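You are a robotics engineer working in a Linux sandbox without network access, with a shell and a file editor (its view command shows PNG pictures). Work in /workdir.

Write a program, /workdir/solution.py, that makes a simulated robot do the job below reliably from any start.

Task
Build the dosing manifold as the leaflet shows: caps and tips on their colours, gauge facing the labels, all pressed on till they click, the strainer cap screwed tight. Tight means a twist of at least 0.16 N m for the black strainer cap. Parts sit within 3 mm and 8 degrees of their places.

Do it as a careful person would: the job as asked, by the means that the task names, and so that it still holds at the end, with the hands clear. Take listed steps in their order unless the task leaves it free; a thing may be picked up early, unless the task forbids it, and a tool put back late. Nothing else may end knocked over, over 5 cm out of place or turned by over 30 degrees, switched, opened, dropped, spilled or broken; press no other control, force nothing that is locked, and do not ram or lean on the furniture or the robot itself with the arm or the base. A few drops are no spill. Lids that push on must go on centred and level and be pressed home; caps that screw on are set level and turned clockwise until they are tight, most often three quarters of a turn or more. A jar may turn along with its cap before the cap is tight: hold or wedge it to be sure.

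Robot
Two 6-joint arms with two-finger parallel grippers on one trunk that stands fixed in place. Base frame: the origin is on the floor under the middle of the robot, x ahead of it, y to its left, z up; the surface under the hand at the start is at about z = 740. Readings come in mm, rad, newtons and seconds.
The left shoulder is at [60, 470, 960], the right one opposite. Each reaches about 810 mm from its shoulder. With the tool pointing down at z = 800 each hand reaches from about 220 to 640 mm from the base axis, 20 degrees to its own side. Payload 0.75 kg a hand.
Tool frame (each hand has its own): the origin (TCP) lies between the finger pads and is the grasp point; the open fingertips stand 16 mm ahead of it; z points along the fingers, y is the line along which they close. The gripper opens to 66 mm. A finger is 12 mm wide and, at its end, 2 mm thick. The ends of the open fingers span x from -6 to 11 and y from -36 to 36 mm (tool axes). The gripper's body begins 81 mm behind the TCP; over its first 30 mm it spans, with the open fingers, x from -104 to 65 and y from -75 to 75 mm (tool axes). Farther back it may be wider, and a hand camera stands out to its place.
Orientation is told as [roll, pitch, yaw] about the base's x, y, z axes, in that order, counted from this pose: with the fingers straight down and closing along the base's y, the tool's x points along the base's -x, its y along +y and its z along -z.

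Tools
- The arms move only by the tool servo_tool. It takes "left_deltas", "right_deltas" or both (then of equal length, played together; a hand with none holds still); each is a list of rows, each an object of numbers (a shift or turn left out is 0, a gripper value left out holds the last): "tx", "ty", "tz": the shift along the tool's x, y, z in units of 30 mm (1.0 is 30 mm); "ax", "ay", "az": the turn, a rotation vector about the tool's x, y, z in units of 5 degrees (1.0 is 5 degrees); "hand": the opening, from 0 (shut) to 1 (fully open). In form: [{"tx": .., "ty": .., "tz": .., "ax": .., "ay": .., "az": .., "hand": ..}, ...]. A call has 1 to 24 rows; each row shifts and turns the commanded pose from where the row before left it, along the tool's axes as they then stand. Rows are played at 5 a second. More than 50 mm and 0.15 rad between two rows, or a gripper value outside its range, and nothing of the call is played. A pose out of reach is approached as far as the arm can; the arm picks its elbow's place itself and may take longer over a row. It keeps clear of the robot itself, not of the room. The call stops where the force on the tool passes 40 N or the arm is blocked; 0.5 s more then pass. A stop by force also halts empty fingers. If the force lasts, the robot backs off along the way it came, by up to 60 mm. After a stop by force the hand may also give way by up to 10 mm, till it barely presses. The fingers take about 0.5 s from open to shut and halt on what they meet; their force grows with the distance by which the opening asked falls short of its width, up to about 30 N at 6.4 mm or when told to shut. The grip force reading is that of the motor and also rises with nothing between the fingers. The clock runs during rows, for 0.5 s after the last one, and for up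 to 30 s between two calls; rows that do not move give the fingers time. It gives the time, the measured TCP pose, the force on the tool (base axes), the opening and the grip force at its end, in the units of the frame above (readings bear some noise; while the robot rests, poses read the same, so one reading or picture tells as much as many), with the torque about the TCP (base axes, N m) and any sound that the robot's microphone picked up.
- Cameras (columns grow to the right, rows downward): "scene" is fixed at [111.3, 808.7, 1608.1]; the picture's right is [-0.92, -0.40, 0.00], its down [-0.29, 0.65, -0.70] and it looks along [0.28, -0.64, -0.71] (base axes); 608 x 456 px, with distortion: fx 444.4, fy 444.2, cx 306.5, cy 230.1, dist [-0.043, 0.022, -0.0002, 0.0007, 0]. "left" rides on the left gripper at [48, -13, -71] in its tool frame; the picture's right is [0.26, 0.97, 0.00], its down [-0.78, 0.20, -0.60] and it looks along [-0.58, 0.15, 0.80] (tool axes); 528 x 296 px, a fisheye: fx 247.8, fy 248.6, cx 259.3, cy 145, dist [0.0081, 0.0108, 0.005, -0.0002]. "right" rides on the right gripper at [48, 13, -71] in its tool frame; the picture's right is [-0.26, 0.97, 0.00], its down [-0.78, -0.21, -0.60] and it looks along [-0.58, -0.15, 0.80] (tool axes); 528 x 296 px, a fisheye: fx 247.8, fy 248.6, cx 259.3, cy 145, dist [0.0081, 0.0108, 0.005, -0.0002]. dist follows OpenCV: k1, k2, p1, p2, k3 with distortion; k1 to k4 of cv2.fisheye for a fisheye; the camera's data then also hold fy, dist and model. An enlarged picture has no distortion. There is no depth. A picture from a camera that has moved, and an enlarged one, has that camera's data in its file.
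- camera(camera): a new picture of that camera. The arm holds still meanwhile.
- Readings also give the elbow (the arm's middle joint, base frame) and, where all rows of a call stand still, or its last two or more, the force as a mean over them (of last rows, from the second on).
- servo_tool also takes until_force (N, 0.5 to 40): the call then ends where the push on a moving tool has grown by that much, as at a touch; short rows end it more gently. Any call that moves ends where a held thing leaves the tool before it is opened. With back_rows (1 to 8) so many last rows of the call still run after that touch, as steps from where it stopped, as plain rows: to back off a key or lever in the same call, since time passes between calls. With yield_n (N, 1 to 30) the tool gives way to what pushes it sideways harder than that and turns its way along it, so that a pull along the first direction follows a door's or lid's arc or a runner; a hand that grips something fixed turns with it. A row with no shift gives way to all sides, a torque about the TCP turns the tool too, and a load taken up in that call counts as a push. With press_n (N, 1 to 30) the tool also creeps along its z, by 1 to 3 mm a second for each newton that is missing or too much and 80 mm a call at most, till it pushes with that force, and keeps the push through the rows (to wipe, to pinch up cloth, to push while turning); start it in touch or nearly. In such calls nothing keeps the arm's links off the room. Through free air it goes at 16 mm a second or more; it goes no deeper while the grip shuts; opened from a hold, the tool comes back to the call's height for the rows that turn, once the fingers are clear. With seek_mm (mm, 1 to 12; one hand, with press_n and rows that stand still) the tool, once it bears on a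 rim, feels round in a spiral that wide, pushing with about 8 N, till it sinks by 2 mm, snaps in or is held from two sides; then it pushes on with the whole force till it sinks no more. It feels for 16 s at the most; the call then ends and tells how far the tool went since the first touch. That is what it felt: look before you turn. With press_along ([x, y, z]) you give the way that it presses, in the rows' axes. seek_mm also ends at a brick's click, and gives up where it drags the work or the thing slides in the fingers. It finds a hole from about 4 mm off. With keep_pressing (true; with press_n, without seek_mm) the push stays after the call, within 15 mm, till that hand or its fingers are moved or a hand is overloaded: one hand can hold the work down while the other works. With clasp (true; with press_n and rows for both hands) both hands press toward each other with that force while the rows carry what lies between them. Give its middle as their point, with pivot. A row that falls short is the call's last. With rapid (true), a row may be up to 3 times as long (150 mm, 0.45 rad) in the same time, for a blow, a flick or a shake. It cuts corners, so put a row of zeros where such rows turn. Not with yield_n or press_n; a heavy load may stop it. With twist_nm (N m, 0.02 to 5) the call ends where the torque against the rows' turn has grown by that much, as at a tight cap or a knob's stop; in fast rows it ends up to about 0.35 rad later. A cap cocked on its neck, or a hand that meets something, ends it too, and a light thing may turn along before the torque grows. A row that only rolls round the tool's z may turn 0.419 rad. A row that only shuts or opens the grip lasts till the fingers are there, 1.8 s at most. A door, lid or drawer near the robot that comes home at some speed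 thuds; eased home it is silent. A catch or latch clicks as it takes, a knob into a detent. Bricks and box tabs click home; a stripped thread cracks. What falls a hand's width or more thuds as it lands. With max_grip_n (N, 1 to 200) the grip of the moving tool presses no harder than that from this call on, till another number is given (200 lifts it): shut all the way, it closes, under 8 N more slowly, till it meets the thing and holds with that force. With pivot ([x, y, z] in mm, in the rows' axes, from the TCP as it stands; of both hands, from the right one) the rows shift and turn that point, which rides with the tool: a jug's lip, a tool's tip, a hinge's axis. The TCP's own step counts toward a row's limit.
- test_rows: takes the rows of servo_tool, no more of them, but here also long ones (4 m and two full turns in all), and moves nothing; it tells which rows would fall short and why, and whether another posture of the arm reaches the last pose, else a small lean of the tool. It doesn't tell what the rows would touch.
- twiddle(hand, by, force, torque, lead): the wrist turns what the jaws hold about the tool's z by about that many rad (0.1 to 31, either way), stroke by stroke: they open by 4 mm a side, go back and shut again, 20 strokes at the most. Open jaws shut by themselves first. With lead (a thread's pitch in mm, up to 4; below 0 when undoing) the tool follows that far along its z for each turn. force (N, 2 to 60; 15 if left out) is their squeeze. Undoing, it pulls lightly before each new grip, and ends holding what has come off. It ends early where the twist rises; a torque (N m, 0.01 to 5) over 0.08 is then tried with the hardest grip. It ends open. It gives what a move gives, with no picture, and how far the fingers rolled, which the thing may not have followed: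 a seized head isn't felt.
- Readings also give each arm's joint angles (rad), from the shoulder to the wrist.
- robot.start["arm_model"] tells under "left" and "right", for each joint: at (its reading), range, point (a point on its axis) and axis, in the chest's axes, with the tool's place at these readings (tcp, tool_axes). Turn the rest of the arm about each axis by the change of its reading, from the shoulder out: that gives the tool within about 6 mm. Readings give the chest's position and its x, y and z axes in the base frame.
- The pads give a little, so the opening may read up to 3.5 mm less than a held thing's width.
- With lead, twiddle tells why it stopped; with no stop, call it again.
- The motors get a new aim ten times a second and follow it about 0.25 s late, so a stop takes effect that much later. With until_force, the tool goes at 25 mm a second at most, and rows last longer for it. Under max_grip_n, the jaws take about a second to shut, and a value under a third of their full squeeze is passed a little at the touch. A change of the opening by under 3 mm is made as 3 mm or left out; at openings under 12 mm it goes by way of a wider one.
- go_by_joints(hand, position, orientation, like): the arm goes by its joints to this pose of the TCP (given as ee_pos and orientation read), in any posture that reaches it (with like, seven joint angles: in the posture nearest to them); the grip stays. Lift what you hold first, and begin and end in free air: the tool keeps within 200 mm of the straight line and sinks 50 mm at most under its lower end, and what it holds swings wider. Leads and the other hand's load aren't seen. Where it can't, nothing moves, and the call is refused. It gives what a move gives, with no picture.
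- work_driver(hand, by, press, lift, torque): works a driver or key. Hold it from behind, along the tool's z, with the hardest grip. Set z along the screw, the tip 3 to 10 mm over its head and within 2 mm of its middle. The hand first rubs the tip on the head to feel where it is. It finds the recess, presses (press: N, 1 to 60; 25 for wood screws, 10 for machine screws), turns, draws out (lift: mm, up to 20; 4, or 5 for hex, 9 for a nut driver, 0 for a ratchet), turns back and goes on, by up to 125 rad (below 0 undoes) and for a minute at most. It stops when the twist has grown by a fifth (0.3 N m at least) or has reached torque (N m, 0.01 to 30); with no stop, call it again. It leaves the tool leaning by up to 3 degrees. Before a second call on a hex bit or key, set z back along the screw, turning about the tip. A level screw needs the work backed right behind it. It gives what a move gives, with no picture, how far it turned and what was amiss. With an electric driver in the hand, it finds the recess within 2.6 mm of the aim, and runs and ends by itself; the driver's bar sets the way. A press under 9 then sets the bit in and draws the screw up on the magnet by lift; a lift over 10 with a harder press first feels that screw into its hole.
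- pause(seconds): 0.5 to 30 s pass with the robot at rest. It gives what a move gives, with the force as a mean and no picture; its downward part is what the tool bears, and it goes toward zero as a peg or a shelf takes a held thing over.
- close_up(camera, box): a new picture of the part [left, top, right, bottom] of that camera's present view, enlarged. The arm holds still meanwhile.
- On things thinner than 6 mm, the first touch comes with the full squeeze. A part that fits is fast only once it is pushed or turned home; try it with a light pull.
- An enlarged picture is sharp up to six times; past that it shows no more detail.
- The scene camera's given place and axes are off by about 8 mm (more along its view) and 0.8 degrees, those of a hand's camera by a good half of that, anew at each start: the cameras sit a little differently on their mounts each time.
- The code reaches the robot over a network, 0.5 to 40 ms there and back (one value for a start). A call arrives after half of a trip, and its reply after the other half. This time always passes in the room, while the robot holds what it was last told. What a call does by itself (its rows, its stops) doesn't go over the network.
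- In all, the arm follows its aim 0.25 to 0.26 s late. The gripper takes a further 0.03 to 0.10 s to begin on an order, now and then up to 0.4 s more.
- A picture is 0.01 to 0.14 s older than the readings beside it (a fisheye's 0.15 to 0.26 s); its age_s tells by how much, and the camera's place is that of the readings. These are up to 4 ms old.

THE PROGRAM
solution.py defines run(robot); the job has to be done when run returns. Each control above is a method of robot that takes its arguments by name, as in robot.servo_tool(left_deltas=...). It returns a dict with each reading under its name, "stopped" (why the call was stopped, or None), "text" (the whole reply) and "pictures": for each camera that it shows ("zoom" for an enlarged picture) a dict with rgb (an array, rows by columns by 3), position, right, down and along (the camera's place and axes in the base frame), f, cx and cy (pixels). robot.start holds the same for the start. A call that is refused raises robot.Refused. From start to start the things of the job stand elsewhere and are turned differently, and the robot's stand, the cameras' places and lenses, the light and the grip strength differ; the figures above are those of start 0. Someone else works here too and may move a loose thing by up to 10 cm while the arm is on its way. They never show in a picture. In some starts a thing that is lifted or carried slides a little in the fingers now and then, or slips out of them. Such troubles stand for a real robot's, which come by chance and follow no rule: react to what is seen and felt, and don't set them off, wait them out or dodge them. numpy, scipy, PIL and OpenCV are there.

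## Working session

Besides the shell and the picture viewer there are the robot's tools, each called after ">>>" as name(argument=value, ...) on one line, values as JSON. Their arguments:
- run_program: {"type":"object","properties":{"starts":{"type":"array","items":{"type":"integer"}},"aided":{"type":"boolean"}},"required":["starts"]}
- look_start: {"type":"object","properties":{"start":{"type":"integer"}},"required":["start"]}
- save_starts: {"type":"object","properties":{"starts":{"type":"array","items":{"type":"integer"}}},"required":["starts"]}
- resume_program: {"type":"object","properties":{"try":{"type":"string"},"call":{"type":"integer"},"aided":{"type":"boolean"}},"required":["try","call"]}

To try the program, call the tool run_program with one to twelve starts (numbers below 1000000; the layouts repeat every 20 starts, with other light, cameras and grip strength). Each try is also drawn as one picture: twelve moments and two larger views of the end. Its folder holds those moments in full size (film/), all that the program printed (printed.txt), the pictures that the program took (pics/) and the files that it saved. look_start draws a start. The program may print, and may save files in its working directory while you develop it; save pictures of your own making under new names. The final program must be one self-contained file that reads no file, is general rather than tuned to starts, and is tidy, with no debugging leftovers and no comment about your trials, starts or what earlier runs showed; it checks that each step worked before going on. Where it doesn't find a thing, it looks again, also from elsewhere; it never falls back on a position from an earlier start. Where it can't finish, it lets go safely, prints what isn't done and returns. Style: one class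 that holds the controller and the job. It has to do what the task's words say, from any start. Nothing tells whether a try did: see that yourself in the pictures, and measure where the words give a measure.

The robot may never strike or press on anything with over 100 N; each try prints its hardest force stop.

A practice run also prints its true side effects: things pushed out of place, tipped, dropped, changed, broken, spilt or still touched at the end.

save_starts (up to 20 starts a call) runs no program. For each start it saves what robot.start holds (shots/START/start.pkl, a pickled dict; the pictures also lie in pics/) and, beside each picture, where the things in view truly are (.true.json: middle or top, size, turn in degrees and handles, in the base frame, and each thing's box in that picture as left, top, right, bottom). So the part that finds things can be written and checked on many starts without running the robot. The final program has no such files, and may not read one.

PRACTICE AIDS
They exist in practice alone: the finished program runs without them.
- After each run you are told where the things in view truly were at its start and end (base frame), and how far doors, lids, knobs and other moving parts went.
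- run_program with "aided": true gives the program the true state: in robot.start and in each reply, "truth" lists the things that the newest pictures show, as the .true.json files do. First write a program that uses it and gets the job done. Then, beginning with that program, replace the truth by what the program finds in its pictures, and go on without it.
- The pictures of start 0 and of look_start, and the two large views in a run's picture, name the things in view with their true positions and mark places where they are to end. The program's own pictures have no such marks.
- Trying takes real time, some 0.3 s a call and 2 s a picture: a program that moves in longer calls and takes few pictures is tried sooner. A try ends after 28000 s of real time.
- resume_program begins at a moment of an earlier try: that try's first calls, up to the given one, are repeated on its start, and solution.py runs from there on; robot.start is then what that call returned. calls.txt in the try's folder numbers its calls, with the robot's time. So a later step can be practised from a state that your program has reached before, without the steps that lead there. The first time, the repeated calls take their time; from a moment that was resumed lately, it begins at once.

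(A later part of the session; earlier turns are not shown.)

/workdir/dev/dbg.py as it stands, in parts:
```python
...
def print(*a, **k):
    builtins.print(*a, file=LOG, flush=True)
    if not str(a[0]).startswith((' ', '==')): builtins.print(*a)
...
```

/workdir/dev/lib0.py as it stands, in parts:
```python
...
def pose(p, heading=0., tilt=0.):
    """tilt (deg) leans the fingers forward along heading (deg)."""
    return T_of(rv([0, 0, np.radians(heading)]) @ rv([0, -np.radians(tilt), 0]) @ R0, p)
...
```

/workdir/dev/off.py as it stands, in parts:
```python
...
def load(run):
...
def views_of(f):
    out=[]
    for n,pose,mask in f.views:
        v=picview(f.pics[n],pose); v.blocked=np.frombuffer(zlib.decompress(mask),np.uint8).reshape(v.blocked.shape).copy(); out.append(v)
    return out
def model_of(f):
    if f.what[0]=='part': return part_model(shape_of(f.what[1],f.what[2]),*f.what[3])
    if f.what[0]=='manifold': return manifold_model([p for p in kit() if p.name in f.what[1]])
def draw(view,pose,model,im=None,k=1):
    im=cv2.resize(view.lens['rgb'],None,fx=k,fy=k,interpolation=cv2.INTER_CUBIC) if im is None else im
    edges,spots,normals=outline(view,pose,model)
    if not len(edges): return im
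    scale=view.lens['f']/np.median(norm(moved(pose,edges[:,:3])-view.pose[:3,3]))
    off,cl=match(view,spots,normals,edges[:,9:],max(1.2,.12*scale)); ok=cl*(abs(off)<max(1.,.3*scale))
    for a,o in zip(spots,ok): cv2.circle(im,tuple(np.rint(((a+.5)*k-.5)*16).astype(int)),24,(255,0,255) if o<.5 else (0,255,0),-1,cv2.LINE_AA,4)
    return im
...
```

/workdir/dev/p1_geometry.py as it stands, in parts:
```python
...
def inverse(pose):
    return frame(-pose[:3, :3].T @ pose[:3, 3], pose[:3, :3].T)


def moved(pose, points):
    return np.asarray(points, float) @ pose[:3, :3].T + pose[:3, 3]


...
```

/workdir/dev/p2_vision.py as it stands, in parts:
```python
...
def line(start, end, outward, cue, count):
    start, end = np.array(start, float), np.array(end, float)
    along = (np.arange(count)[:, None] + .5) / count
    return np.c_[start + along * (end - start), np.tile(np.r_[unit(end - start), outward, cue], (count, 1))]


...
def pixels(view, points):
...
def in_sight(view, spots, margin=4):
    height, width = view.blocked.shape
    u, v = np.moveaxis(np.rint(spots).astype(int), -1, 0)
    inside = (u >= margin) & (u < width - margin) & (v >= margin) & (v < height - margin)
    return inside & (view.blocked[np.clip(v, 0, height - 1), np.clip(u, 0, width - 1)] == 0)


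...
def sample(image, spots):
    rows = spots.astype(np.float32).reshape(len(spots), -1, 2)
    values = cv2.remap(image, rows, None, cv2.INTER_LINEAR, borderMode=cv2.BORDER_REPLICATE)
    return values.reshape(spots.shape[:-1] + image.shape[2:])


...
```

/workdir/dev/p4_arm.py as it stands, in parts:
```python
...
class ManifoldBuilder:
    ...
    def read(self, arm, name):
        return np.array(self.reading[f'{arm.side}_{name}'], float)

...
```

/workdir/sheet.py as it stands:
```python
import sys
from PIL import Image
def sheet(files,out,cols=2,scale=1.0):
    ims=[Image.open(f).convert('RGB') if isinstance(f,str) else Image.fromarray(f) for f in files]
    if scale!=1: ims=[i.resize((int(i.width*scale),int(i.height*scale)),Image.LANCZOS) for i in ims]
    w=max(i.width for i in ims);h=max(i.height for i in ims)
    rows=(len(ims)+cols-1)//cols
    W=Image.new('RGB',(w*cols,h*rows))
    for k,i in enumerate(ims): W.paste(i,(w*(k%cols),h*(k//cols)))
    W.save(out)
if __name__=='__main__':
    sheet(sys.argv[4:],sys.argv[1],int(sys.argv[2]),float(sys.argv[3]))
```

```bash
cd /workdir/runs; awk '/^== blue tip/,/^== green tip/' 025_start24/log.txt | cut -c1-260
```

```text
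== blue tip left lean 36 [531.9 148.5 747.5] [ 463.8 -119.0  789.5] t 744
    move 749 r d 314  err [ 0.9  0.1 -0.3] F [ 9.3  6.4 -1.9] w 24.7  
    move 753 l d 259  err [-0.1  0.7 -0.6] F [-11.0   4.3   1.3] w 28.8  
    move 755 l d 60  err [-0.4 -0.4  0.4] F [ 1.6 -0.2  4.4] w 28.8  
      fit see_standing tip [162] q 0.96 150 d [-0.2 -0.1  0.3]
    move 760 l d 42  err [1.0 0.8 0.1] F [-8.4  3.4  5.7] w 28.8  
      fit see_standing tip [163] q 0.86 148 d [-0.3 -0.3 -0.2]
    move 762 l d 18  err [0.1 0.2 0.2] F [-9.3  5.0  5.7] w 28.8  
      fit see_standing tip [164] q 0.86 147 d [-1.0  1.9  0.9]
    move 766 l d 25  err [ 0.0  0.2 -1.4] F [11.0 -4.6 -9.3] w 13.9  
      fit see_held tip [165] q 0.89 120 d [ 0.0  0.3 -0.0]
    move 771 l d 284  err [1.3 1.3 1.8] F [-14.4  20.9  -0.1] w 13.7  [-4.5 10.0 73.0]
    move 773 l d 35  err [ 0.3  0.3 -1.3] F [-1.3  2.7  3.7] w 13.7  [-5.6  9.2 36.3]
      fit see_held tip [166] q 0.88 114 d [ 0.0  0.0 -0.3]
      fit fit_manifold  [167, 166] q 0.90 449 d [ 0.6 -0.4 -0.8]
   SIGHT foot [-5.9  9.0 36.8] tilt [-1.2  2.6] grip at [-0.3 -0.1 11.7] lean 32.7 stretch 583
    move 775 l d 17  err [ 0.1 -1.0  3.9] F [-13.2  20.6   4.0] w 13.7  [ 0.2 -1.1 27.9]
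    move 777 l d 9  err [ 0.2 -0.6  3.0] F [-4.0  6.9  6.9] w 13.7  [ 0.3 -0.6 22.0]
      fit see_held tip [168] q 0.84 113 d [-0.3  0.2  0.7]
      fit fit_manifold  [169, 168] q 0.88 342 d [ 0.8 -1.4  0.5]
   SIGHT foot [-0.7  0.8 22.2] tilt [-0.8  0.6] grip at [-0.1 -0.3 11.0] lean 31.9 stretch 603
    move 778 l d 3  err [-1.5  1.1  8.8] F [-17.3  25.4   6.8] w 13.7  [-1.3  0.8 27.9]
    move 780 l d 9  err [-3.2  2.9 -2.6] F [-11.0  17.9   2.8] w 13.7  [-3.4  2.7 16.4]
    move 782 l d 5  err [-1.0 -0.1 19.1] F [ 4.7 -5.9  2.3] w 13.7  [-0.7 -0.6 38.2]
      fit see_held tip [170] q 0.87 113 d [ 0.3 -0.6 -0.2]
      fit fit_manifold  [171, 170] q 0.90 440 d [ 0.4 -0.5 -0.1]
   SIGHT foot [-1.0 -0.6 38.1] tilt [-0.1  0.7] grip at [-0.3  0.3 11.1] lean 32.8 stretch 604
    move 784 l d 19  err [-1.4  0.5  1.5] F [-6.3  8.2  5.6] w 13.7  [-1.5  0.2 20.5]
    move 785 l d 2  err [-1.3  0.4  1.5] F [-6.6  8.9  6.5] w 13.7  [-1.4  0.2 20.5]
    move 786 l d 2  err [-0.6  0.9  2.2] F [-17.5  27.2   6.6] w 13.7  [-0.6  0.8 21.2]
      fit see_held tip [172] q 0.82 117 d [-0.0  0.7  0.4]
      fit fit_manifold  [173, 172] q 0.89 331 d [-0.3  0.5  0.3]
   SIGHT foot [-0.1  0.8 21.3] tilt [-1.2  1.4] grip at [-0.4 -0.4 10.7] lean 31.1 stretch 603
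    move 788 l d 8 push 0.5 err [-1.4  0.4 25.1] F [-15.8  22.2   7.0] w 13.7  [-1.0 -0.4 38.6]
    move 790 l d 3 push 2 err [-4.1  5.2  5.4] F [-9.2 14.8  1.0] w 13.7  [-4.4  4.9 41.1]
    move 792 l d 7 push 4 err [ -5.8   8.7 -10.8] F [ 1.3 -1.5 -0.2] w 13.7  [-6.5  8.7 27.2]
    move 794 l d 11 push 6 err [-4.4  6.6  2.7] F [-15.8  23.0   5.4] w 13.7  [-4.7  6.5 26.9]
    move 796 l d 8 push 8 err [-5.1  7.8  0.0] F [-17.1  25.3   5.1] w 13.7  [-5.7  7.8 23.9]
      fit fit_manifold  [175, 174] q 0.87 288 d [-0.2 -0.3 -0.2]
   SIGHT foot [-5.5  8.2 24.1] tilt [ 0.5 -0.7] grip at [-0.4 -0.4 10.7] lean 31.1 stretch 603
    move 798 l d 5  err [0.0 0.2 0.3] F [ 5.2 -7.4 -3.6] w 13.7  [-5.5  8.3 29.4]
    move 799 l d 14  err [-3.1  4.5 -2.6] F [ 2.5 -2.8  5.4] w 13.9  [-3.2  4.1 16.5]
      fit see_held tip [176] q 0.83 116 d [-0.3  0.1  0.0]
      fit fit_manifold  [177, 176] q 0.84 235 d [ 0.3  0.1 -0.1]
   SIGHT foot [-3.8  4.0 16.6] tilt [-0.4  0.7] grip at [-0.1 -0.6 10.7] lean 30.7 stretch 603
    move 801 l d 6  err [-1.2  1.0 35.9] F [-4.8  6.8  8.7] w 13.9  [-0.7  0.0 55.0]
    move 804 l d 36  err [-4.3  5.2 -2.6] F [  8.5 -13.9   9.4] w 13.9  [-4.4  4.7 16.4]
    move 805 l d 7  err [-5.7  7.8  0.4] F [-5.5  9.3 -2.1] w 13.9  [-6.2  7.6 19.4]
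      fit see_held tip [178] q 0.79 119 d [ 0.1 -0.1  0.4]
      fit see_held tip [178] q 0.79 119 d [-0.2  0.0 -0.3]
      fit see_held tip [178] q 0.79 116 d [ 1.8 -2.5 -2.3]
      fit see_held tip [178] q 0.80 119 d [-1.9  2.3  2.4]
      fit see_held tip [178] q 0.50 119 d [ 1.4 -1.4 -2.3]
      fit see_held tip [178] q 0.42 127 d [ 1.0 -2.0 -1.2]
      fit fit_manifold  [179, 178] q 0.84 231 d [-0.1  0.5  0.4]
   SIGHT foot [-5.9  6.9 19.4] tilt [-0.3  0.3] grip at [-0.2 -0.4 10.3] lean 30.0 stretch 602
    move 807 l d 9  err [-6.7  8.1 -0.6] F [-11.3  16.5   7.6] w 13.9  [-7.2  7.7 18.3]
    move 809 l d 11  err [-5.1  7.2  1.3] F [-20.3  30.5   7.1] w 13.9  [-5.3  6.9 20.3]
    move 810 l d 9  err [ -6.4  10.0 -14.3] F [ 10.3 -15.5   3.4] w 13.9  [-7.0  9.8  4.7]
      fit see_held tip [180] q 0.84 119 d [-0.2  0.0 -0.1]
      fit fit_manifold  [181, 180] q 0.89 90 d [-0.4 -0.2 -0.1]
   SIGHT foot [-6.8 10.1  4.6] tilt [ 0.7 -0.4] grip at [-0.0 -0.5 10.4] lean 30.4 stretch 602
    move 812 l d 19  err [-1.9  5.1 20.8] F [-5.6 10.1  6.7] w 13.9  [-1.8  4.5 39.9]
    move 814 l d 22  err [ -4.9  10.3 -14.5] F [ 4.7 -6.3  4.2] w 13.9  [-5.4 10.2  4.5]
    move 816 l d 18  err [-1.8  4.4 22.4] F [-8.0 13.4  6.4] w 13.9  [-1.6  3.8 41.5]
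    move 820 l d 28 push 0.5 err [-3.4  6.6  8.7] F [-11.2  16.6   5.3] w 13.9  [-3.6  6.2 22.2]
    move 822 l d 8 push 2 err [-5.4  9.5 -8.9] F [ 3.6 -4.1  0.5] w 13.9  [-6.0  9.4 10.3]
    move 823 l d 11 push 4 err [-6.3 10.9 -3.3] F [-8.6 11.6  6.8] w 13.9 ['left hand out of reach, approached as far as the arm can: row 4 (row 4: joint 2 at its end (1 is at the shoulder); short by 4.0 mm and 0.0 rad)'] [-7.0 10.8  4.0]
    move 825 l d 13 push 4 err [-5.5  9.4  2.2] F [-10.7  15.8  16.5] w 13.9  [-6.0  9.1  3.2]
    move 827 l d 11 push 8 err [-5.7  9.8  2.9] F [-1.3  2.7 19.8] w 13.9  [-6.2  9.2  3.1]
    move 828 l d 12 push 12 err [-7.0 11.8 -1.0] F [-8.6 11.6 -0.4] w 13.2 ['stopped in row 2 (left hand): the force on the tool passed its limit at 40 N (the readings are from after the stop); the commanded pose is now the measured one'] [-7.6 11.3 -0.9]
    move 830 l d 14 push 12 err [-6.7 11.5  2.6] F [  8.1 -12.0  20.9] w 13.2 ['left hand out of reach, approached as far as the arm can: row 3 (row 3: joint 2 at its end (1 is at the shoulder); short by 4.0 mm and 0.0 rad)'] [-7.3 11.1 -1.3]
    move 832 l d 14 push 16 err [-7.4 12.9  1.3] F [-12.5  18.8  23.7] w 13.2  [-8.1 12.4 -3.0]
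    move 834 l d 15 push 16 err [-7.5 12.9  3.0] F [-14.3  22.0  25.0] w 13.2  [-8.2 12.4 -3.0]
    move 837 l d 15 push 20 err [-7.9 13.4  2.9] F [-9.6 14.4 27.6] w 13.2  [-8.5 12.9 -3.1]
    move 838 l d 16 push 24 err [-7.4 13.4  7.3] F [-15.1  20.1   1.8] w 13.2 ['stopped in row 3 (left hand): the force on the tool passed its limit at 40 N (the readings are from after the stop); the commanded pose is now the measured one'] [-7.9 12.7  1.2]
    move 839 l d 16 push 28 err [-7.9 14.3 -1.3] F [  7.9 -12.2  31.4] w 13.2 ['left hand out of reach, approached as far as the arm can: row 2 (row 2: joint 2 at its end (1 is at the shoulder); short by 12.0 mm and 0.017 rad)'] [-8.6 13.7 -3.1]
    move 840 l d 17 push 28 err [-7.9 14.1  5.8] F [-2.6  3.4  1.4] w 13.2 ['stopped in row 2 (left hand): the force on the tool passed its limit at 40 N (the readings are from after the stop); the commanded pose is now the measured one'] [-8.4 13.4 -0.3]
    move 841 l d 16 push 32 err [-8.3 14.2  2.7] F [-13.1  19.7   1.7] w 13.2 ['left hand out of reach, approached as far as the arm can: row 3 (row 3: joint 2 at its end (1 is at the shoulder); short by 12.0 mm and 0.035 rad)', 'stopped in row 4 (left hand): 
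    move 842 l d 17 push 36 err [-8.5 14.7  2.9] F [-13.2  20.3   0.9] w 13.2 ['left hand out of reach, approached as far as the arm can: row 3 (row 3: joint 2 at its end (1 is at the shoulder); short by 20.0 mm and 0.035 rad)', 'stopped in row 4 (left hand): 
 seated False [-9.2 14.2 -0.7]
    move 844 l d 0 push 0 err [ 0.2 -0.3  0.5] F [-12.8  19.0   0.9] w 13.2  
    move 848 l d 12  err [-0.0 -0.2 -4.2] F [ 18.3 -25.9  -6.6] w 25.2  
      fit fit_manifold  [182, 183] q 0.84 215 d [-0.2  0.6  0.1]
      fit inspect tip [183] q 0.28 149 d [-2.7  0.2  0.1]
 FINAL blue tip 0.28 [-12.4  14.1  -4.0] [ 0.9  3.5 10.9]
NOT HOME blue tip False
  CHECKPOINT 562 green tip
== green tip right lean 15 [ 515.1 -280.8  749.7] [ 461.1 -174.9  789.5] t 848
```

```bash
cd /workdir/runs; grep -h -B0 "stopped\|Stopped\|force passed\|heard: [^s]" 025_start*/log.txt | cut -c1-330 | head -30; grep -c "" 025_start*/log.txt
```

```text
    move 252 r d 3 push 32 err [-0.3 -0.4  1.6] F [0.2 0.6 1.4] w 18.8 ['stopped in row 3 (right hand): the force on the tool passed its limit at 40 N (the readings are from after the stop); the commanded pose is now the measured one'] [-0.5 -0.2 -2.4]
    move 253 r d 3 push 32 err [-0.2 -0.3  3.0] F [0.3 0.7 2.5] w 18.8 ['stopped in row 4 (right hand): the force on the tool passed its limit at 40 N (the readings are from after the stop); the commanded pose is now the measured one'] [-0.4 -0.0 -2.4]
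--
    move 828 l d 12 push 12 err [-7.0 11.8 -1.0] F [-8.6 11.6 -0.4] w 13.2 ['stopped in row 2 (left hand): the force on the tool passed its limit at 40 N (the readings are from after the stop); the commanded pose is now the measured one'] [-7.6 11.3 -0.9]
--
    move 838 l d 16 push 24 err [-7.4 13.4  7.3] F [-15.1  20.1   1.8] w 13.2 ['stopped in row 3 (left hand): the force on the tool passed its limit at 40 N (the readings are from after the stop); the commanded pose is now the measured one'] [-7.9 12.7  1.2]
--
    move 840 l d 17 push 28 err [-7.9 14.1  5.8] F [-2.6  3.4  1.4] w 13.2 ['stopped in row 2 (left hand): the force on the tool passed its limit at 40 N (the readings are from after the stop); the commanded pose is now the measured one'] [-8.4 13.4 -0.3]
    move 841 l d 16 push 32 err [-8.3 14.2  2.7] F [-13.1  19.7   1.7] w 13.2 ['left hand out of reach, approached as far as the arm can: row 3 (row 3: joint 2 at its end (1 is at the shoulder); short by 12.0 mm and 0.035 rad)', 'stopped in row 4 (left hand): the force on the tool passed its limit at 40 N (the readings are from 
    move 842 l d 17 push 36 err [-8.5 14.7  2.9] F [-13.2  20.3   0.9] w 13.2 ['left hand out of reach, approached as far as the arm can: row 3 (row 3: joint 2 at its end (1 is at the shoulder); short by 20.0 mm and 0.035 rad)', 'stopped in row 4 (left hand): the force on the tool passed its limit at 43 N (the readings are from 
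--
    move 196 l d 3 push 36 err [0.2 0.4 3.1] F [-8.1  9.0  0.4] w 18.7 ['stopped in row 2 (left hand): the force on the tool passed its limit at 40 N (the readings are from after the stop); the commanded pose is now the measured one'] [-0.5 -0.1 -0.6]
--
    move 198 l d 3 push 32 err [-0.6  0.8  2.7] F [-8.7 10.2 -0.5] w 18.5 ['stopped in row 5 (left hand): the force on the tool passed its limit at 40 N (the readings are from after the stop); the commanded pose is now the measured one'] [-0.1  1.4  0.3]
--
    move 348 r d 3 push 32 err [0.5 0.1 3.5] F [1.4 0.5 4.9] w 19.1 ['stopped in row 3 (right hand): the force on the tool passed its limit at 41 N (the readings are from after the stop); the commanded pose is now the measured one'] [ 0.6  0.4 -1.1]
025_start20/log.txt:1031
025_start21/log.txt:798
025_start22/log.txt:865
025_start23/log.txt:1068
025_start24/log.txt:969
025_start25/log.txt:904
025_start26/log.txt:860
025_start27/log.txt:931
025_start28/log.txt:933
025_start29/log.txt:1162
025_start30/log.txt:907
025_start31/log.txt:937
```

```bash
cd /workdir/runs; for s in 20 21 22 24 25 26 27 28 29 30 31; do echo "--- $s: $(grep -c TW 025_start$s/log.txt) $(grep  'TW' 025_start$s/log.txt | awk '{printf "%s ", $3}' | rev | cut -c1-90 | rev) $(grep 'TW' 025_start$s/log.txt | tail -1)"; done; awk '/^== strainer cap left/,/^Setback/' 025_start23/log.txt | grep "SIGHT\|fit_mani\|Setb\|==" | cut -c1-200 | head -50
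```

```text
--- 20: 28    TW 4.10 0.362
--- 21: 49    TW -0.35 0.385
--- 22: 38    TW 0.64 0.321
--- 24: 41    TW 0.24 0.307
--- 25: 44    TW 0.29 0.312
--- 26: 35    TW 0.77 0.305
--- 27: 49    TW -0.30 0.301
--- 28: 31    TW 4.68 0.314
--- 29: 27    TW 1.35 0.619
--- 30: 43    TW 0.08 0.357
--- 31: 34    TW 4.79 0.331
== strainer cap left lean 6 [349.2   1.7 739.7] [470.5  40.8 790.9] t 976
      fit fit_manifold  [206, 205] q 0.75 239 d [0.2 0.6 1.0]
   SIGHT foot [-0.7 -0.1 56.3] tilt [0.1 0.1] grip at [-2.6  2.7 15.7] lean 6.0 stretch 572
      fit fit_manifold  [208, 207] q 0.67 68 d [ 1.2 -1.5 -5.1]
   SIGHT foot [-1.5  1.6 40.1] tilt [ 1.5 -1.1] grip at [-2.5  2.9 15.8] lean 6.5 stretch 568
      fit fit_manifold  [210, 209] q 0.68 69 d [0.3 0.1 0.1]
   SIGHT foot [-0.9  0.9 36.5] tilt [ 1.5 -0.1] grip at [-1.6  2.3 14.8] lean 7.2 stretch 562
      fit fit_manifold  [212, 211] q 0.75 67 d [-0.2  0.1  1.3]
   SIGHT foot [ 1.3  0.9 31.5] tilt [ 0.0 -0.3] grip at [-2.0  2.3 14.8] lean 6.8 stretch 558
      fit fit_manifold  [214, 213] q 0.99 38 d [ 1.0 -0.4 -0.3]
Setback with the strainer cap: the manifold was not made out.
== strainer cap left lean 3 [349.3   0.2 746.0] [470.5  40.8 790.9] t 1049
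      fit fit_manifold  [224, 223] q 0.76 228 d [-1.6  1.1  3.3]
   SIGHT foot [-0.6 -0.1 54.2] tilt [-1.0  1.4] grip at [-3.1  3.1 14.4] lean 4.3 stretch 570
      fit fit_manifold  [226, 225] q 0.72 50 d [ 0.0 -0.3  0.3]
   SIGHT foot [-1.6  1.2 33.7] tilt [ 0.8 -0.1] grip at [-2.0  2.8 13.8] lean 5.0 stretch 573
      fit fit_manifold  [228, 227] q 0.67 80 d [ 1.1 -0.7 -3.6]
   SIGHT foot [-0.4  0.6 38.7] tilt [ 1.4 -0.6] grip at [-2.0  3.0 13.3] lean 5.1 stretch 571
      fit fit_manifold  [230, 229] q 0.95 35 d [ 0.5 -0.5  0.9]
Setback with the strainer cap: the manifold was not made out.
== strainer cap left lean 3 [349.3  -1.0 745.6] [470.5  40.8 790.9] t 1110
      fit fit_manifold  [240, 239] q 0.72 201 d [-1.5  1.2  3.6]
   SIGHT foot [-0.1 -0.7 53.0] tilt [-1.0  0.9] grip at [-3.0  3.5 14.1] lean 3.6 stretch 574
      fit fit_manifold  [242, 241] q 0.80 43 d [ 0.4 -0.5 -0.3]
   SIGHT foot [-1.4  1.4 32.8] tilt [ 0.7 -0.4] grip at [-2.4  2.9 13.9] lean 4.2 stretch 575
      fit fit_manifold  [244, 243] q 0.66 63 d [ 0.7 -0.6 -3.3]
   SIGHT foot [-0.7  0.5 38.1] tilt [ 2.0 -0.6] grip at [-1.9  2.9 13.3] lean 4.8 stretch 575
      fit fit_manifold  [246, 245] q 0.73 69 d [ 0.3  0.0 -0.5]
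   SIGHT foot [-0.6 -0.0 35.6] tilt [ 0.5 -0.2] grip at [-2.0  2.9 13.5] lean 4.9 stretch 568
      fit fit_manifold  [248, 247] q 0.92 30 d [ 0.0 -0.6  1.9]
Setback with the strainer cap: the manifold was not made out.
== strainer cap left lean 3 [348.6  -0.1 745.7] [470.5  40.8 790.9] t 1171
      fit fit_manifold  [258, 257] q 0.76 231 d [-1.9  1.3  4.1]
   SIGHT foot [ 1.1 -0.4 54.1] tilt [-1.4  0.7] grip at [-2.9  3.1 14.8] lean 4.0 stretch 575
      fit fit_manifold  [260, 259] q 0.66 52 d [ 0.5 -0.8 -1.9]
   SIGHT foot [-1.3  1.1 37.4] tilt [ 1.2 -0.3] grip at [-2.2  3.1 14.2] lean 4.4 stretch 575
      fit fit_manifold  [262, 261] q 0.67 73 d [ 0.7 -0.3 -2.5]
   SIGHT foot [ 0.0  0.8 37.7] tilt [ 1.4 -0.5] grip at [-1.7  2.8 14.1] lean 4.8 stretch 573
      fit fit_manifold  [264, 263] q 0.99 30 d [ 0.1 -0.4  3.4]
Setback with the strainer cap: the manifold was not made out.
== strainer cap left lean 3 [352.0  -0.9 745.8] [470.5  40.8 790.9] t 1234
      fit fit_manifold  [273, 272] q 0.75 211 d [-1.6  1.4  4.1]
   SIGHT foot [ 0.1 -0.9 53.9] tilt [-1.1  0.5] grip at [-3.6  3.9 14.2] lean 4.0 stretch 574
      fit fit_manifold  [275, 274] q 0.68 70 d [ 1.2 -1.2 -3.2]
   SIGHT foot [-0.8  0.7 38.1] tilt [ 1.4 -0.4] grip at [-3.4  3.7 14.0] lean 4.1 stretch 573
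      fit fit_manifold  [277, 276] q 0.84 52 d [ 0.4 -0.3 -0.7]
   SIGHT foot [-0.9  1.2 36.0] tilt [ 1.1 -0.1] grip at [-2.9  3.4 13.4] lean 4.7 stretch 568
      fit fit_manifold  [279, 278] q 0.82 64 d [0.0 0.2 0.2]
   SIGHT foot [-0.3 -0.1 35.0] tilt [ 1.1 -0.3] grip at [-2.2  3.4 13.4] lean 5.0 stretch 567
      fit fit_manifold  [281, 280] q 1.00 29 d [-0.5  0.0  4.3]bash: rev: command not found
bash: rev: command not found
bash: rev: command not found
bash: rev: command not found
bash: rev: command not found
bash: rev: command not found
bash: rev: command not found
bash: rev: command not found
bash: rev: command not found
bash: rev: command not found
bash: rev: command not found
bash: rev: command not found
bash: rev: command not found
bash: rev: command not found
bash: rev: command not found
bash: rev: command not found
bash: rev: command not found
bash: rev: command not found
bash: rev: command not found
bash: rev: command not found
bash: rev: command not found
bash: rev: command not found
```

```bash
cd /workdir/dev; cat > /tmp/t2.py <<'EOF'
exec(open('/workdir/dev/off.py').read())
import cv2
out=[]
for run in ('025_start23','025_start20'):
    pics,fits=load(run)
    bad=[f for f in fits if f.caller=='fit_manifold' and (f.q<=.45 or f.n<=40)]
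    for f in bad[:4]:
        print(run,[v[0] for v in f.views],f.q,f.n)
    for f in bad[:2]:
        for v in views_of(f):
            im=draw(v,f.pose,model_of(f)); im[v.blocked>0]=(im[v.blocked>0]*.7+(60,0,0)).astype(np.uint8)
            fn='/tmp/o%d.png'%len(out); cv2.imwrite(fn,im[...,::-1]); out.append(fn)
print(out, im.shape)
os.system('python /workdir/sheet.py /tmp/sheet.png 4 0.8 '+' '.join(out))
EOF
sed -i '1i import os' /tmp/t2.py; python /tmp/t2.py
```

```text
025_start23 [186, 185] 0.19024369824968967 752
025_start23 [214, 213] 0.9858378649603526 38
025_start23 [230, 229] 0.9479623974005003 35
025_start23 [248, 247] 0.9194193824558915 30
025_start20 [22, 21] 0.16858645386856563 969
025_start20 [230, 229] 0.9896735419211442 40
025_start20 [245, 244] 0.9689275983287424 36
['/tmp/o0.png', '/tmp/o1.png', '/tmp/o2.png', '/tmp/o3.png', '/tmp/o4.png', '/tmp/o5.png', '/tmp/o6.png', '/tmp/o7.png'] (528, 528, 3)
```

View /tmp/sheet.png

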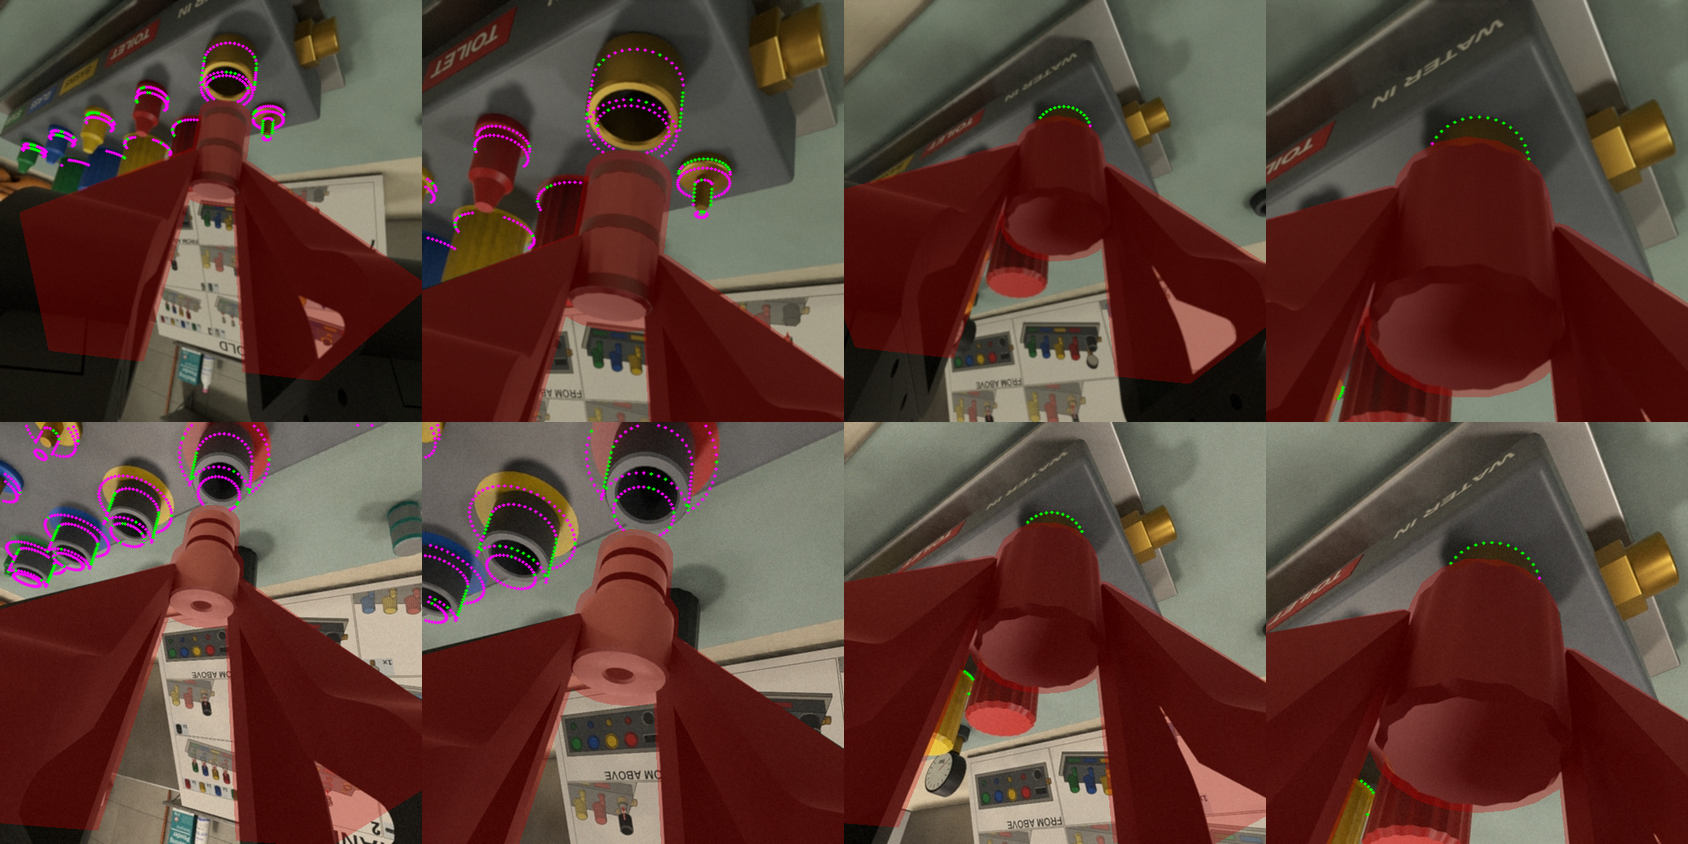

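```bash
cd /workdir/runs; for s in 20 21 22 24 25 26 27 28 29 30 31; do echo "--- $s:"; grep  'TW' 025_start$s/log.txt | awk '{printf "%s/%s ", $2, $3}'; echo; grep -h "seated" 025_start$s/log.txt | tail -2 | tr '\n' ' '; echo; done | cut -c1-700
```

```text
--- 20:
10.09/0.013 9.86/0.080 9.64/0.005 9.40/0.033 9.17/0.144 9.14/0.061 8.92/0.078 8.69/0.029 8.46/0.069 8.23/0.002 8.01/0.017 7.77/0.021 7.54/0.115 7.31/0.085 7.09/0.017 6.86/0.067 6.62/0.116 6.40/0.090 6.17/-0.013 5.93/0.032 5.70/0.054 5.48/0.044 5.25/-0.004 5.02/0.000 4.79/-0.003 4.56/-0.043 4.33/0.048 4.10/0.362 
 seated True [-0.5 -0.8  2.3]  seated True [-0.2  0.5  3.4] 
--- 21:
5.64/0.034 5.42/0.064 5.19/-0.006 4.96/0.035 4.73/0.070 4.51/0.031 4.28/0.021 4.04/0.063 3.81/0.045 3.59/0.058 3.36/0.050 3.13/0.049 2.90/0.091 2.69/0.047 2.46/0.009 2.23/0.039 2.00/0.083 1.78/-0.025 1.55/0.032 1.31/0.061 1.25/0.038 1.18/0.044 1.12/0.021 1.05/0.038 0.99/0.045 0.92/0.056 0.86/0.045 0.79/0.057 0.73/0.107 0.66/0.051 0.60/0.101 0.53/0.149 0.51/0.119 0.44/0.035 0.38/0.045 0.31/0.066 0.25/0.013 0.19/0.016 0.12/-0.011 0.05/0.057 -0.01/0.099 -0.08/0.077 -0.15/0.071 -0.21/0.043 -0.28/0.184 -0.30/0.233 -0.32/0.199 -0.34/0.275 -0.35/0.385 
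 seated True [ 0.5 -1.1 -0.2]  seated True [ 1.0 -1.6 -0.0] 
--- 22:
6.56/0.071 6.33/0.104 6.11/0.071 5.88/0.052 5.66/0.073 5.44/0.050 5.21/0.029 4.99/0.018 4.76/0.065 4.54/0.050 4.32/0.028 4.09/0.054 3.86/0.021 3.65/0.070 3.42/0.109 3.19/0.080 2.97/0.092 2.75/0.029 2.52/0.073 2.29/0.002 2.07/0.062 1.85/0.026 1.62/0.074 1.39/0.048 1.33/0.071 1.27/0.087 1.20/0.045 1.14/0.057 1.07/0.055 1.01/0.091 0.95/0.107 0.88/0.118 0.82/0.100 0.75/0.052 0.69/0.213 0.67/0.231 0.66/0.260 0.64/0.321 
 seated True [ 0.5 -0.4  0.0]  seated True [ 0.3 -1.7 -0.5] 
--- 24:
6.10/0.029 5.88/0.067 5.66/0.018 5.43/0.035 5.20/0.049 4.98/0.030 4.75/0.001 4.52/0.011 4.30/0.063 4.08/0.021 3.86/0.056 3.63/0.053 3.40/-0.008 3.19/0.052 2.96/0.052 2.74/0.027 2.51/0.033 2.29/0.038 2.06/0.037 1.84/-0.017 1.62/0.030 1.39/0.086 1.32/0.065 1.26/0.042 1.19/0.033 1.12/0.026 1.05/-0.015 0.99/0.026 0.92/0.027 0.86/0.031 0.79/0.044 0.73/0.044 0.66/0.082 0.60/0.017 0.53/0.055 0.47/0.024 0.40/0.011 0.34/0.073 0.28/0.225 0.26/0.281 0.24/0.307 
 seated True [ 0.3 -0.0 -0.1]  seated True [0.1 0.1 3.7] 
--- 25:
6.24/0.076 6.02/0.105 5.79/0.019 5.56/0.060 5.33/-0.031 5.11/0.081 4.88/0.070 4.65/0.064 4.42/0.089 4.20/0.091 3.97/0.037 3.74/0.021 3.51/0.030 3.30/0.021 3.06/0.037 2.83/0.029 2.61/0.037 2.38/-0.009 2.15/-0.014 1.91/-0.027 1.69/0.095 1.47/0.107 1.40/0.084 1.33/0.095 1.26/0.033 1.19/0.068 1.13/0.062 1.06/0.063 0.99/0.041 0.93/0.066 0.86/0.029 0.80/0.041 0.74/0.042 0.67/0.094 0.60/0.039 0.53/0.024 0.46/0.050 0.40/0.159 0.38/0.191 0.36/0.221 0.34/0.197 0.32/0.263 0.30/0.272 0.29/0.312 
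 seated True [ 0.1 -0.5 -0.2]  seated True [ 0.3 -1.3 -0.5] 
--- 26:
6.71/0.030 6.48/0.033 6.26/-0.014 6.02/0.076 5.79/0.025 5.57/0.026 5.34/0.017 5.10/0.042 4.87/-0.004 4.65/0.004 4.42/-0.021 4.18/0.024 3.95/0.046 3.74/0.047 3.50/0.019 3.27/0.081 3.04/0.009 2.81/-0.016 2.57/0.010 2.34/-0.010 2.12/0.039 1.89/0.021 1.65/0.014 1.43/-0.009 1.36/-0.002 1.29/0.006 1.23/-0.028 1.16/-0.003 1.09/0.014 1.02/0.023 0.95/-0.004 0.88/0.077 0.81/0.147 0.79/0.291 0.77/0.305 
 seated True [ 0.5  0.1 -0.2]  seated True [-0.3 -0.5 -0.2] 
--- 27:
5.69/0.088 5.47/0.092 5.24/-0.012 5.01/0.003 4.78/0.003 4.56/0.034 4.33/0.025 4.09/0.041 3.86/0.091 3.64/0.016 3.41/0.026 3.18/0.171 3.15/0.130 2.93/-0.011 2.71/0.036 2.47/0.174 2.45/0.065 2.22/0.085 1.99/0.067 1.77/0.010 1.53/0.124 1.30/0.042 1.24/0.043 1.18/0.020 1.11/0.053 1.05/0.106 0.99/0.076 0.92/0.146 0.89/0.020 0.83/0.103 0.76/0.045 0.69/0.158 0.67/0.018 0.60/0.132 0.54/0.031 0.47/0.015 0.40/0.028 0.34/0.057 0.27/0.060 0.21/-0.010 0.14/0.089 0.08/0.036 0.01/0.006 -0.06/0.026 -0.13/0.029 -0.20/0.118 -0.26/0.208 -0.28/0.248 -0.30/0.301 
 seated True [ 0.9 -1.4 -0.9]  seated True [-1.5  1.8  3.6] 
--- 28:
10.71/0.101 10.48/0.063 10.26/0.085 10.02/-0.004 9.78/0.070 9.56/0.061 9.33/0.047 9.09/0.056 8.86/0.144 8.84/0.085 8.62/0.078 8.38/0.035 8.15/0.117 7.92/0.074 7.71/0.056 7.47/0.032 7.24/0.075 7.02/0.029 6.79/0.060 6.56/0.138 6.33/0.052 6.10/0.041 5.88/0.025 5.64/0.087 5.41/0.017 5.19/0.100 4.96/0.054 4.73/0.236 4.71/0.275 4.69/0.294 4.68/0.314 
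 seated True [-0.4  0.4  2.4]  seated True [-1.0 -2.5  3.3] 
--- 29:
7.26/0.062 7.04/0.041 6.82/-0.008 6.58/0.037 6.35/0.024 6.13/0.029 5.90/0.042 5.67/0.049 5.44/0.053 5.22/0.065 4.99/0.007 4.75/0.025 4.53/0.028 4.31/0.048 4.08/0.040 3.84/0.010 3.62/0.008 3.39/0.002 3.15/-0.023 2.92/0.046 2.70/0.100 2.47/0.037 2.24/0.055 2.01/0.059 1.79/0.071 1.56/0.022 1.35/0.619 
 seated True [-0.3  0.3  0.9]  seated True [-0.8 -1.8  3.7] 
--- 30:
5.96/0.020 5.73/0.035 5.51/0.017 5.28/0.078 5.05/0.092 4.83/0.097 4.60/0.060 4.38/0.065 4.15/0.068 3.93/0.110 3.71/0.047 3.48/0.014 3.26/0.048 3.04/0.073 2.81/0.011 2.59/0.030 2.37/0.025 2.14/0.008 1.91/-0.032 1.69/0.065 1.46/0.022 1.40/0.034 1.34/0.031 1.27/0.014 1.21/0.041 1.14/0.011 1.08/0.013 1.01/0.020 0.94/0.027 0.88/0.058 0.81/0.008 0.75/0.054 0.68/0.042 0.62/0.030 0.55/0.042 0.49/0.032 0.42/-0.010 0.35/0.024 0.29/-0.004 0.22/0.058 0.16/0.135 0.10/0.268 0.08/0.357 
 seated True [ 0.6 -0.9 -1.0]  seated True [-0.9  2.2  3.0] 
--- 31:
10.69/0.076 10.46/0.057 10.24/0.097 10.00/0.087 9.77/0.146 9.75/0.157 9.73/0.145 9.70/0.162 9.68/0.191 9.65/0.057 9.44/0.122 9.20/0.106 8.97/0.125 8.74/0.087 8.51/0.051 8.28/0.071 8.04/0.089 7.82/0.092 7.59/0.030 7.36/0.078 7.12/0.076 6.90/0.017 6.67/0.055 6.44/0.118 6.21/0.043 5.99/0.076 5.76/0.092 5.52/0.183 5.50/0.115 5.28/0.138 5.06/0.150 5.03/0.068 4.80/0.283 4.79/0.331 
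 seated True [-0.7  0.3  2.0]  seated True [-0.9  1.4  3.2] 
```

```bash
cd /workdir/dev; cat > /tmp/t3.py <<'EOF'
import os
exec(open('/workdir/dev/off.py').read())
import cv2
S=5
xs=np.arange(-75,75,1/S); ys=np.arange(-175,185,1/S)
def ortho(v,pose,z=0):
    X,Y=np.meshgrid(xs,ys,indexing='ij'); P=moved(pose,np.stack([X,Y,0*X+z],-1).reshape(-1,3))
    sp=pixels(v,P).reshape(len(xs),len(ys),2); im=sample(v.lens['rgb'],sp); ok=in_sight(v,sp); im[~ok]=0
    im=im[::-1,::-1].copy()
    return im
pics,fits=load('025_start28')
good=[f for f in fits if f.caller=='fit_manifold' and f.q>.7]
print([(f.views[0][0],round(f.q,2),f.n) for f in good][:60])
ims=[]
for f in [good[3],good[6]]+[f for f in good if len(f.what[1])==12][:1]:
    v=views_of(f)[0]; im=ortho(v,f.pose)
    for x in range(-70,71,10):
        r=int((75-x)*S); cv2.line(im,(0,r),(12,r),(255,255,0),1); cv2.putText(im,str(x),(14,r+4),0,.4,(255,255,0))
    for y in range(-170,181,10):
        c=int((185-y)*S); cv2.line(im,(c,0),(c,12),(255,255,0),1); cv2.putText(im,str(y),(c-12,24),0,.35,(255,255,0))
    ims.append(im); print(moved(inverse(f.pose),v.pose[:3,3]))
cv2.imwrite('/tmp/sheet.png',np.vstack(ims)[...,::-1])
EOF
python /tmp/t3.py
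```

```text
[(3, np.float64(0.95), 1053), (3, np.float64(0.95), 1053), (3, np.float64(0.95), 1053), (4, np.float64(0.95), 975), (4, np.float64(0.95), 975), (4, np.float64(0.95), 975), (5, np.float64(0.91), 1010), (5, np.float64(0.91), 1010), (5, np.float64(0.91), 1010), (6, np.float64(0.94), 1562), (8, np.float64(0.92), 294), (10, np.float64(0.89), 1327), (12, np.float64(0.91), 277), (14, np.float64(0.89), 1300), (22, np.float64(0.92), 1083), (24, np.float64(0.94), 876), (26, np.float64(0.92), 925), (28, np.float64(0.93), 883), (29, np.float64(0.93), 569), (37, np.float64(0.92), 901), (39, np.float64(0.93), 773), (40, np.float64(0.89), 620), (48, np.float64(0.9), 911), (50, np.float64(0.89), 740), (52, np.float64(0.91), 710), (54, np.float64(0.91), 730), (55, np.float64(0.92), 590), (63, np.float64(0.9), 691), (65, np.float64(0.89), 562), (67, np.float64(0.89), 551), (69, np.float64(0.9), 534), (71, np.float64(0.91), 529), (72, np.float64(0.92), 470), (81, np.float64(0.87), 590), (83, np.float64(0.88), 575), (84, np.float64(0.91), 360), (99, np.float64(0.88), 832), (101, np.float64(0.89), 569), (103, np.float64(0.89), 574), (104, np.float64(0.92), 397), (112, np.float64(0.91), 732), (114, np.float64(0.9), 526), (115, np.float64(0.93), 365), (130, np.float64(0.9), 461), (132, np.float64(0.91), 320), (134, np.float64(0.9), 336), (135, np.float64(0.91), 210), (143, np.float64(0.92), 635), (145, np.float64(0.9), 303), (147, np.float64(0.93), 341), (148, np.float64(0.91), 305), (156, np.float64(0.94), 572), (158, np.float64(0.9), 401), (160, np.float64(0.91), 329), (162, np.float64(0.92), 336), (163, np.float64(0.93), 286), (171, np.float64(0.91), 448), (173, np.float64(0.88), 358), (174, np.float64(0.85), 260), (182, np.float64(0.92), 376)]
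[-85.02 -16.43 209.2 ]
[-90.18 116.39 193.31]
[ -86.84 -140.21   95.88]
```

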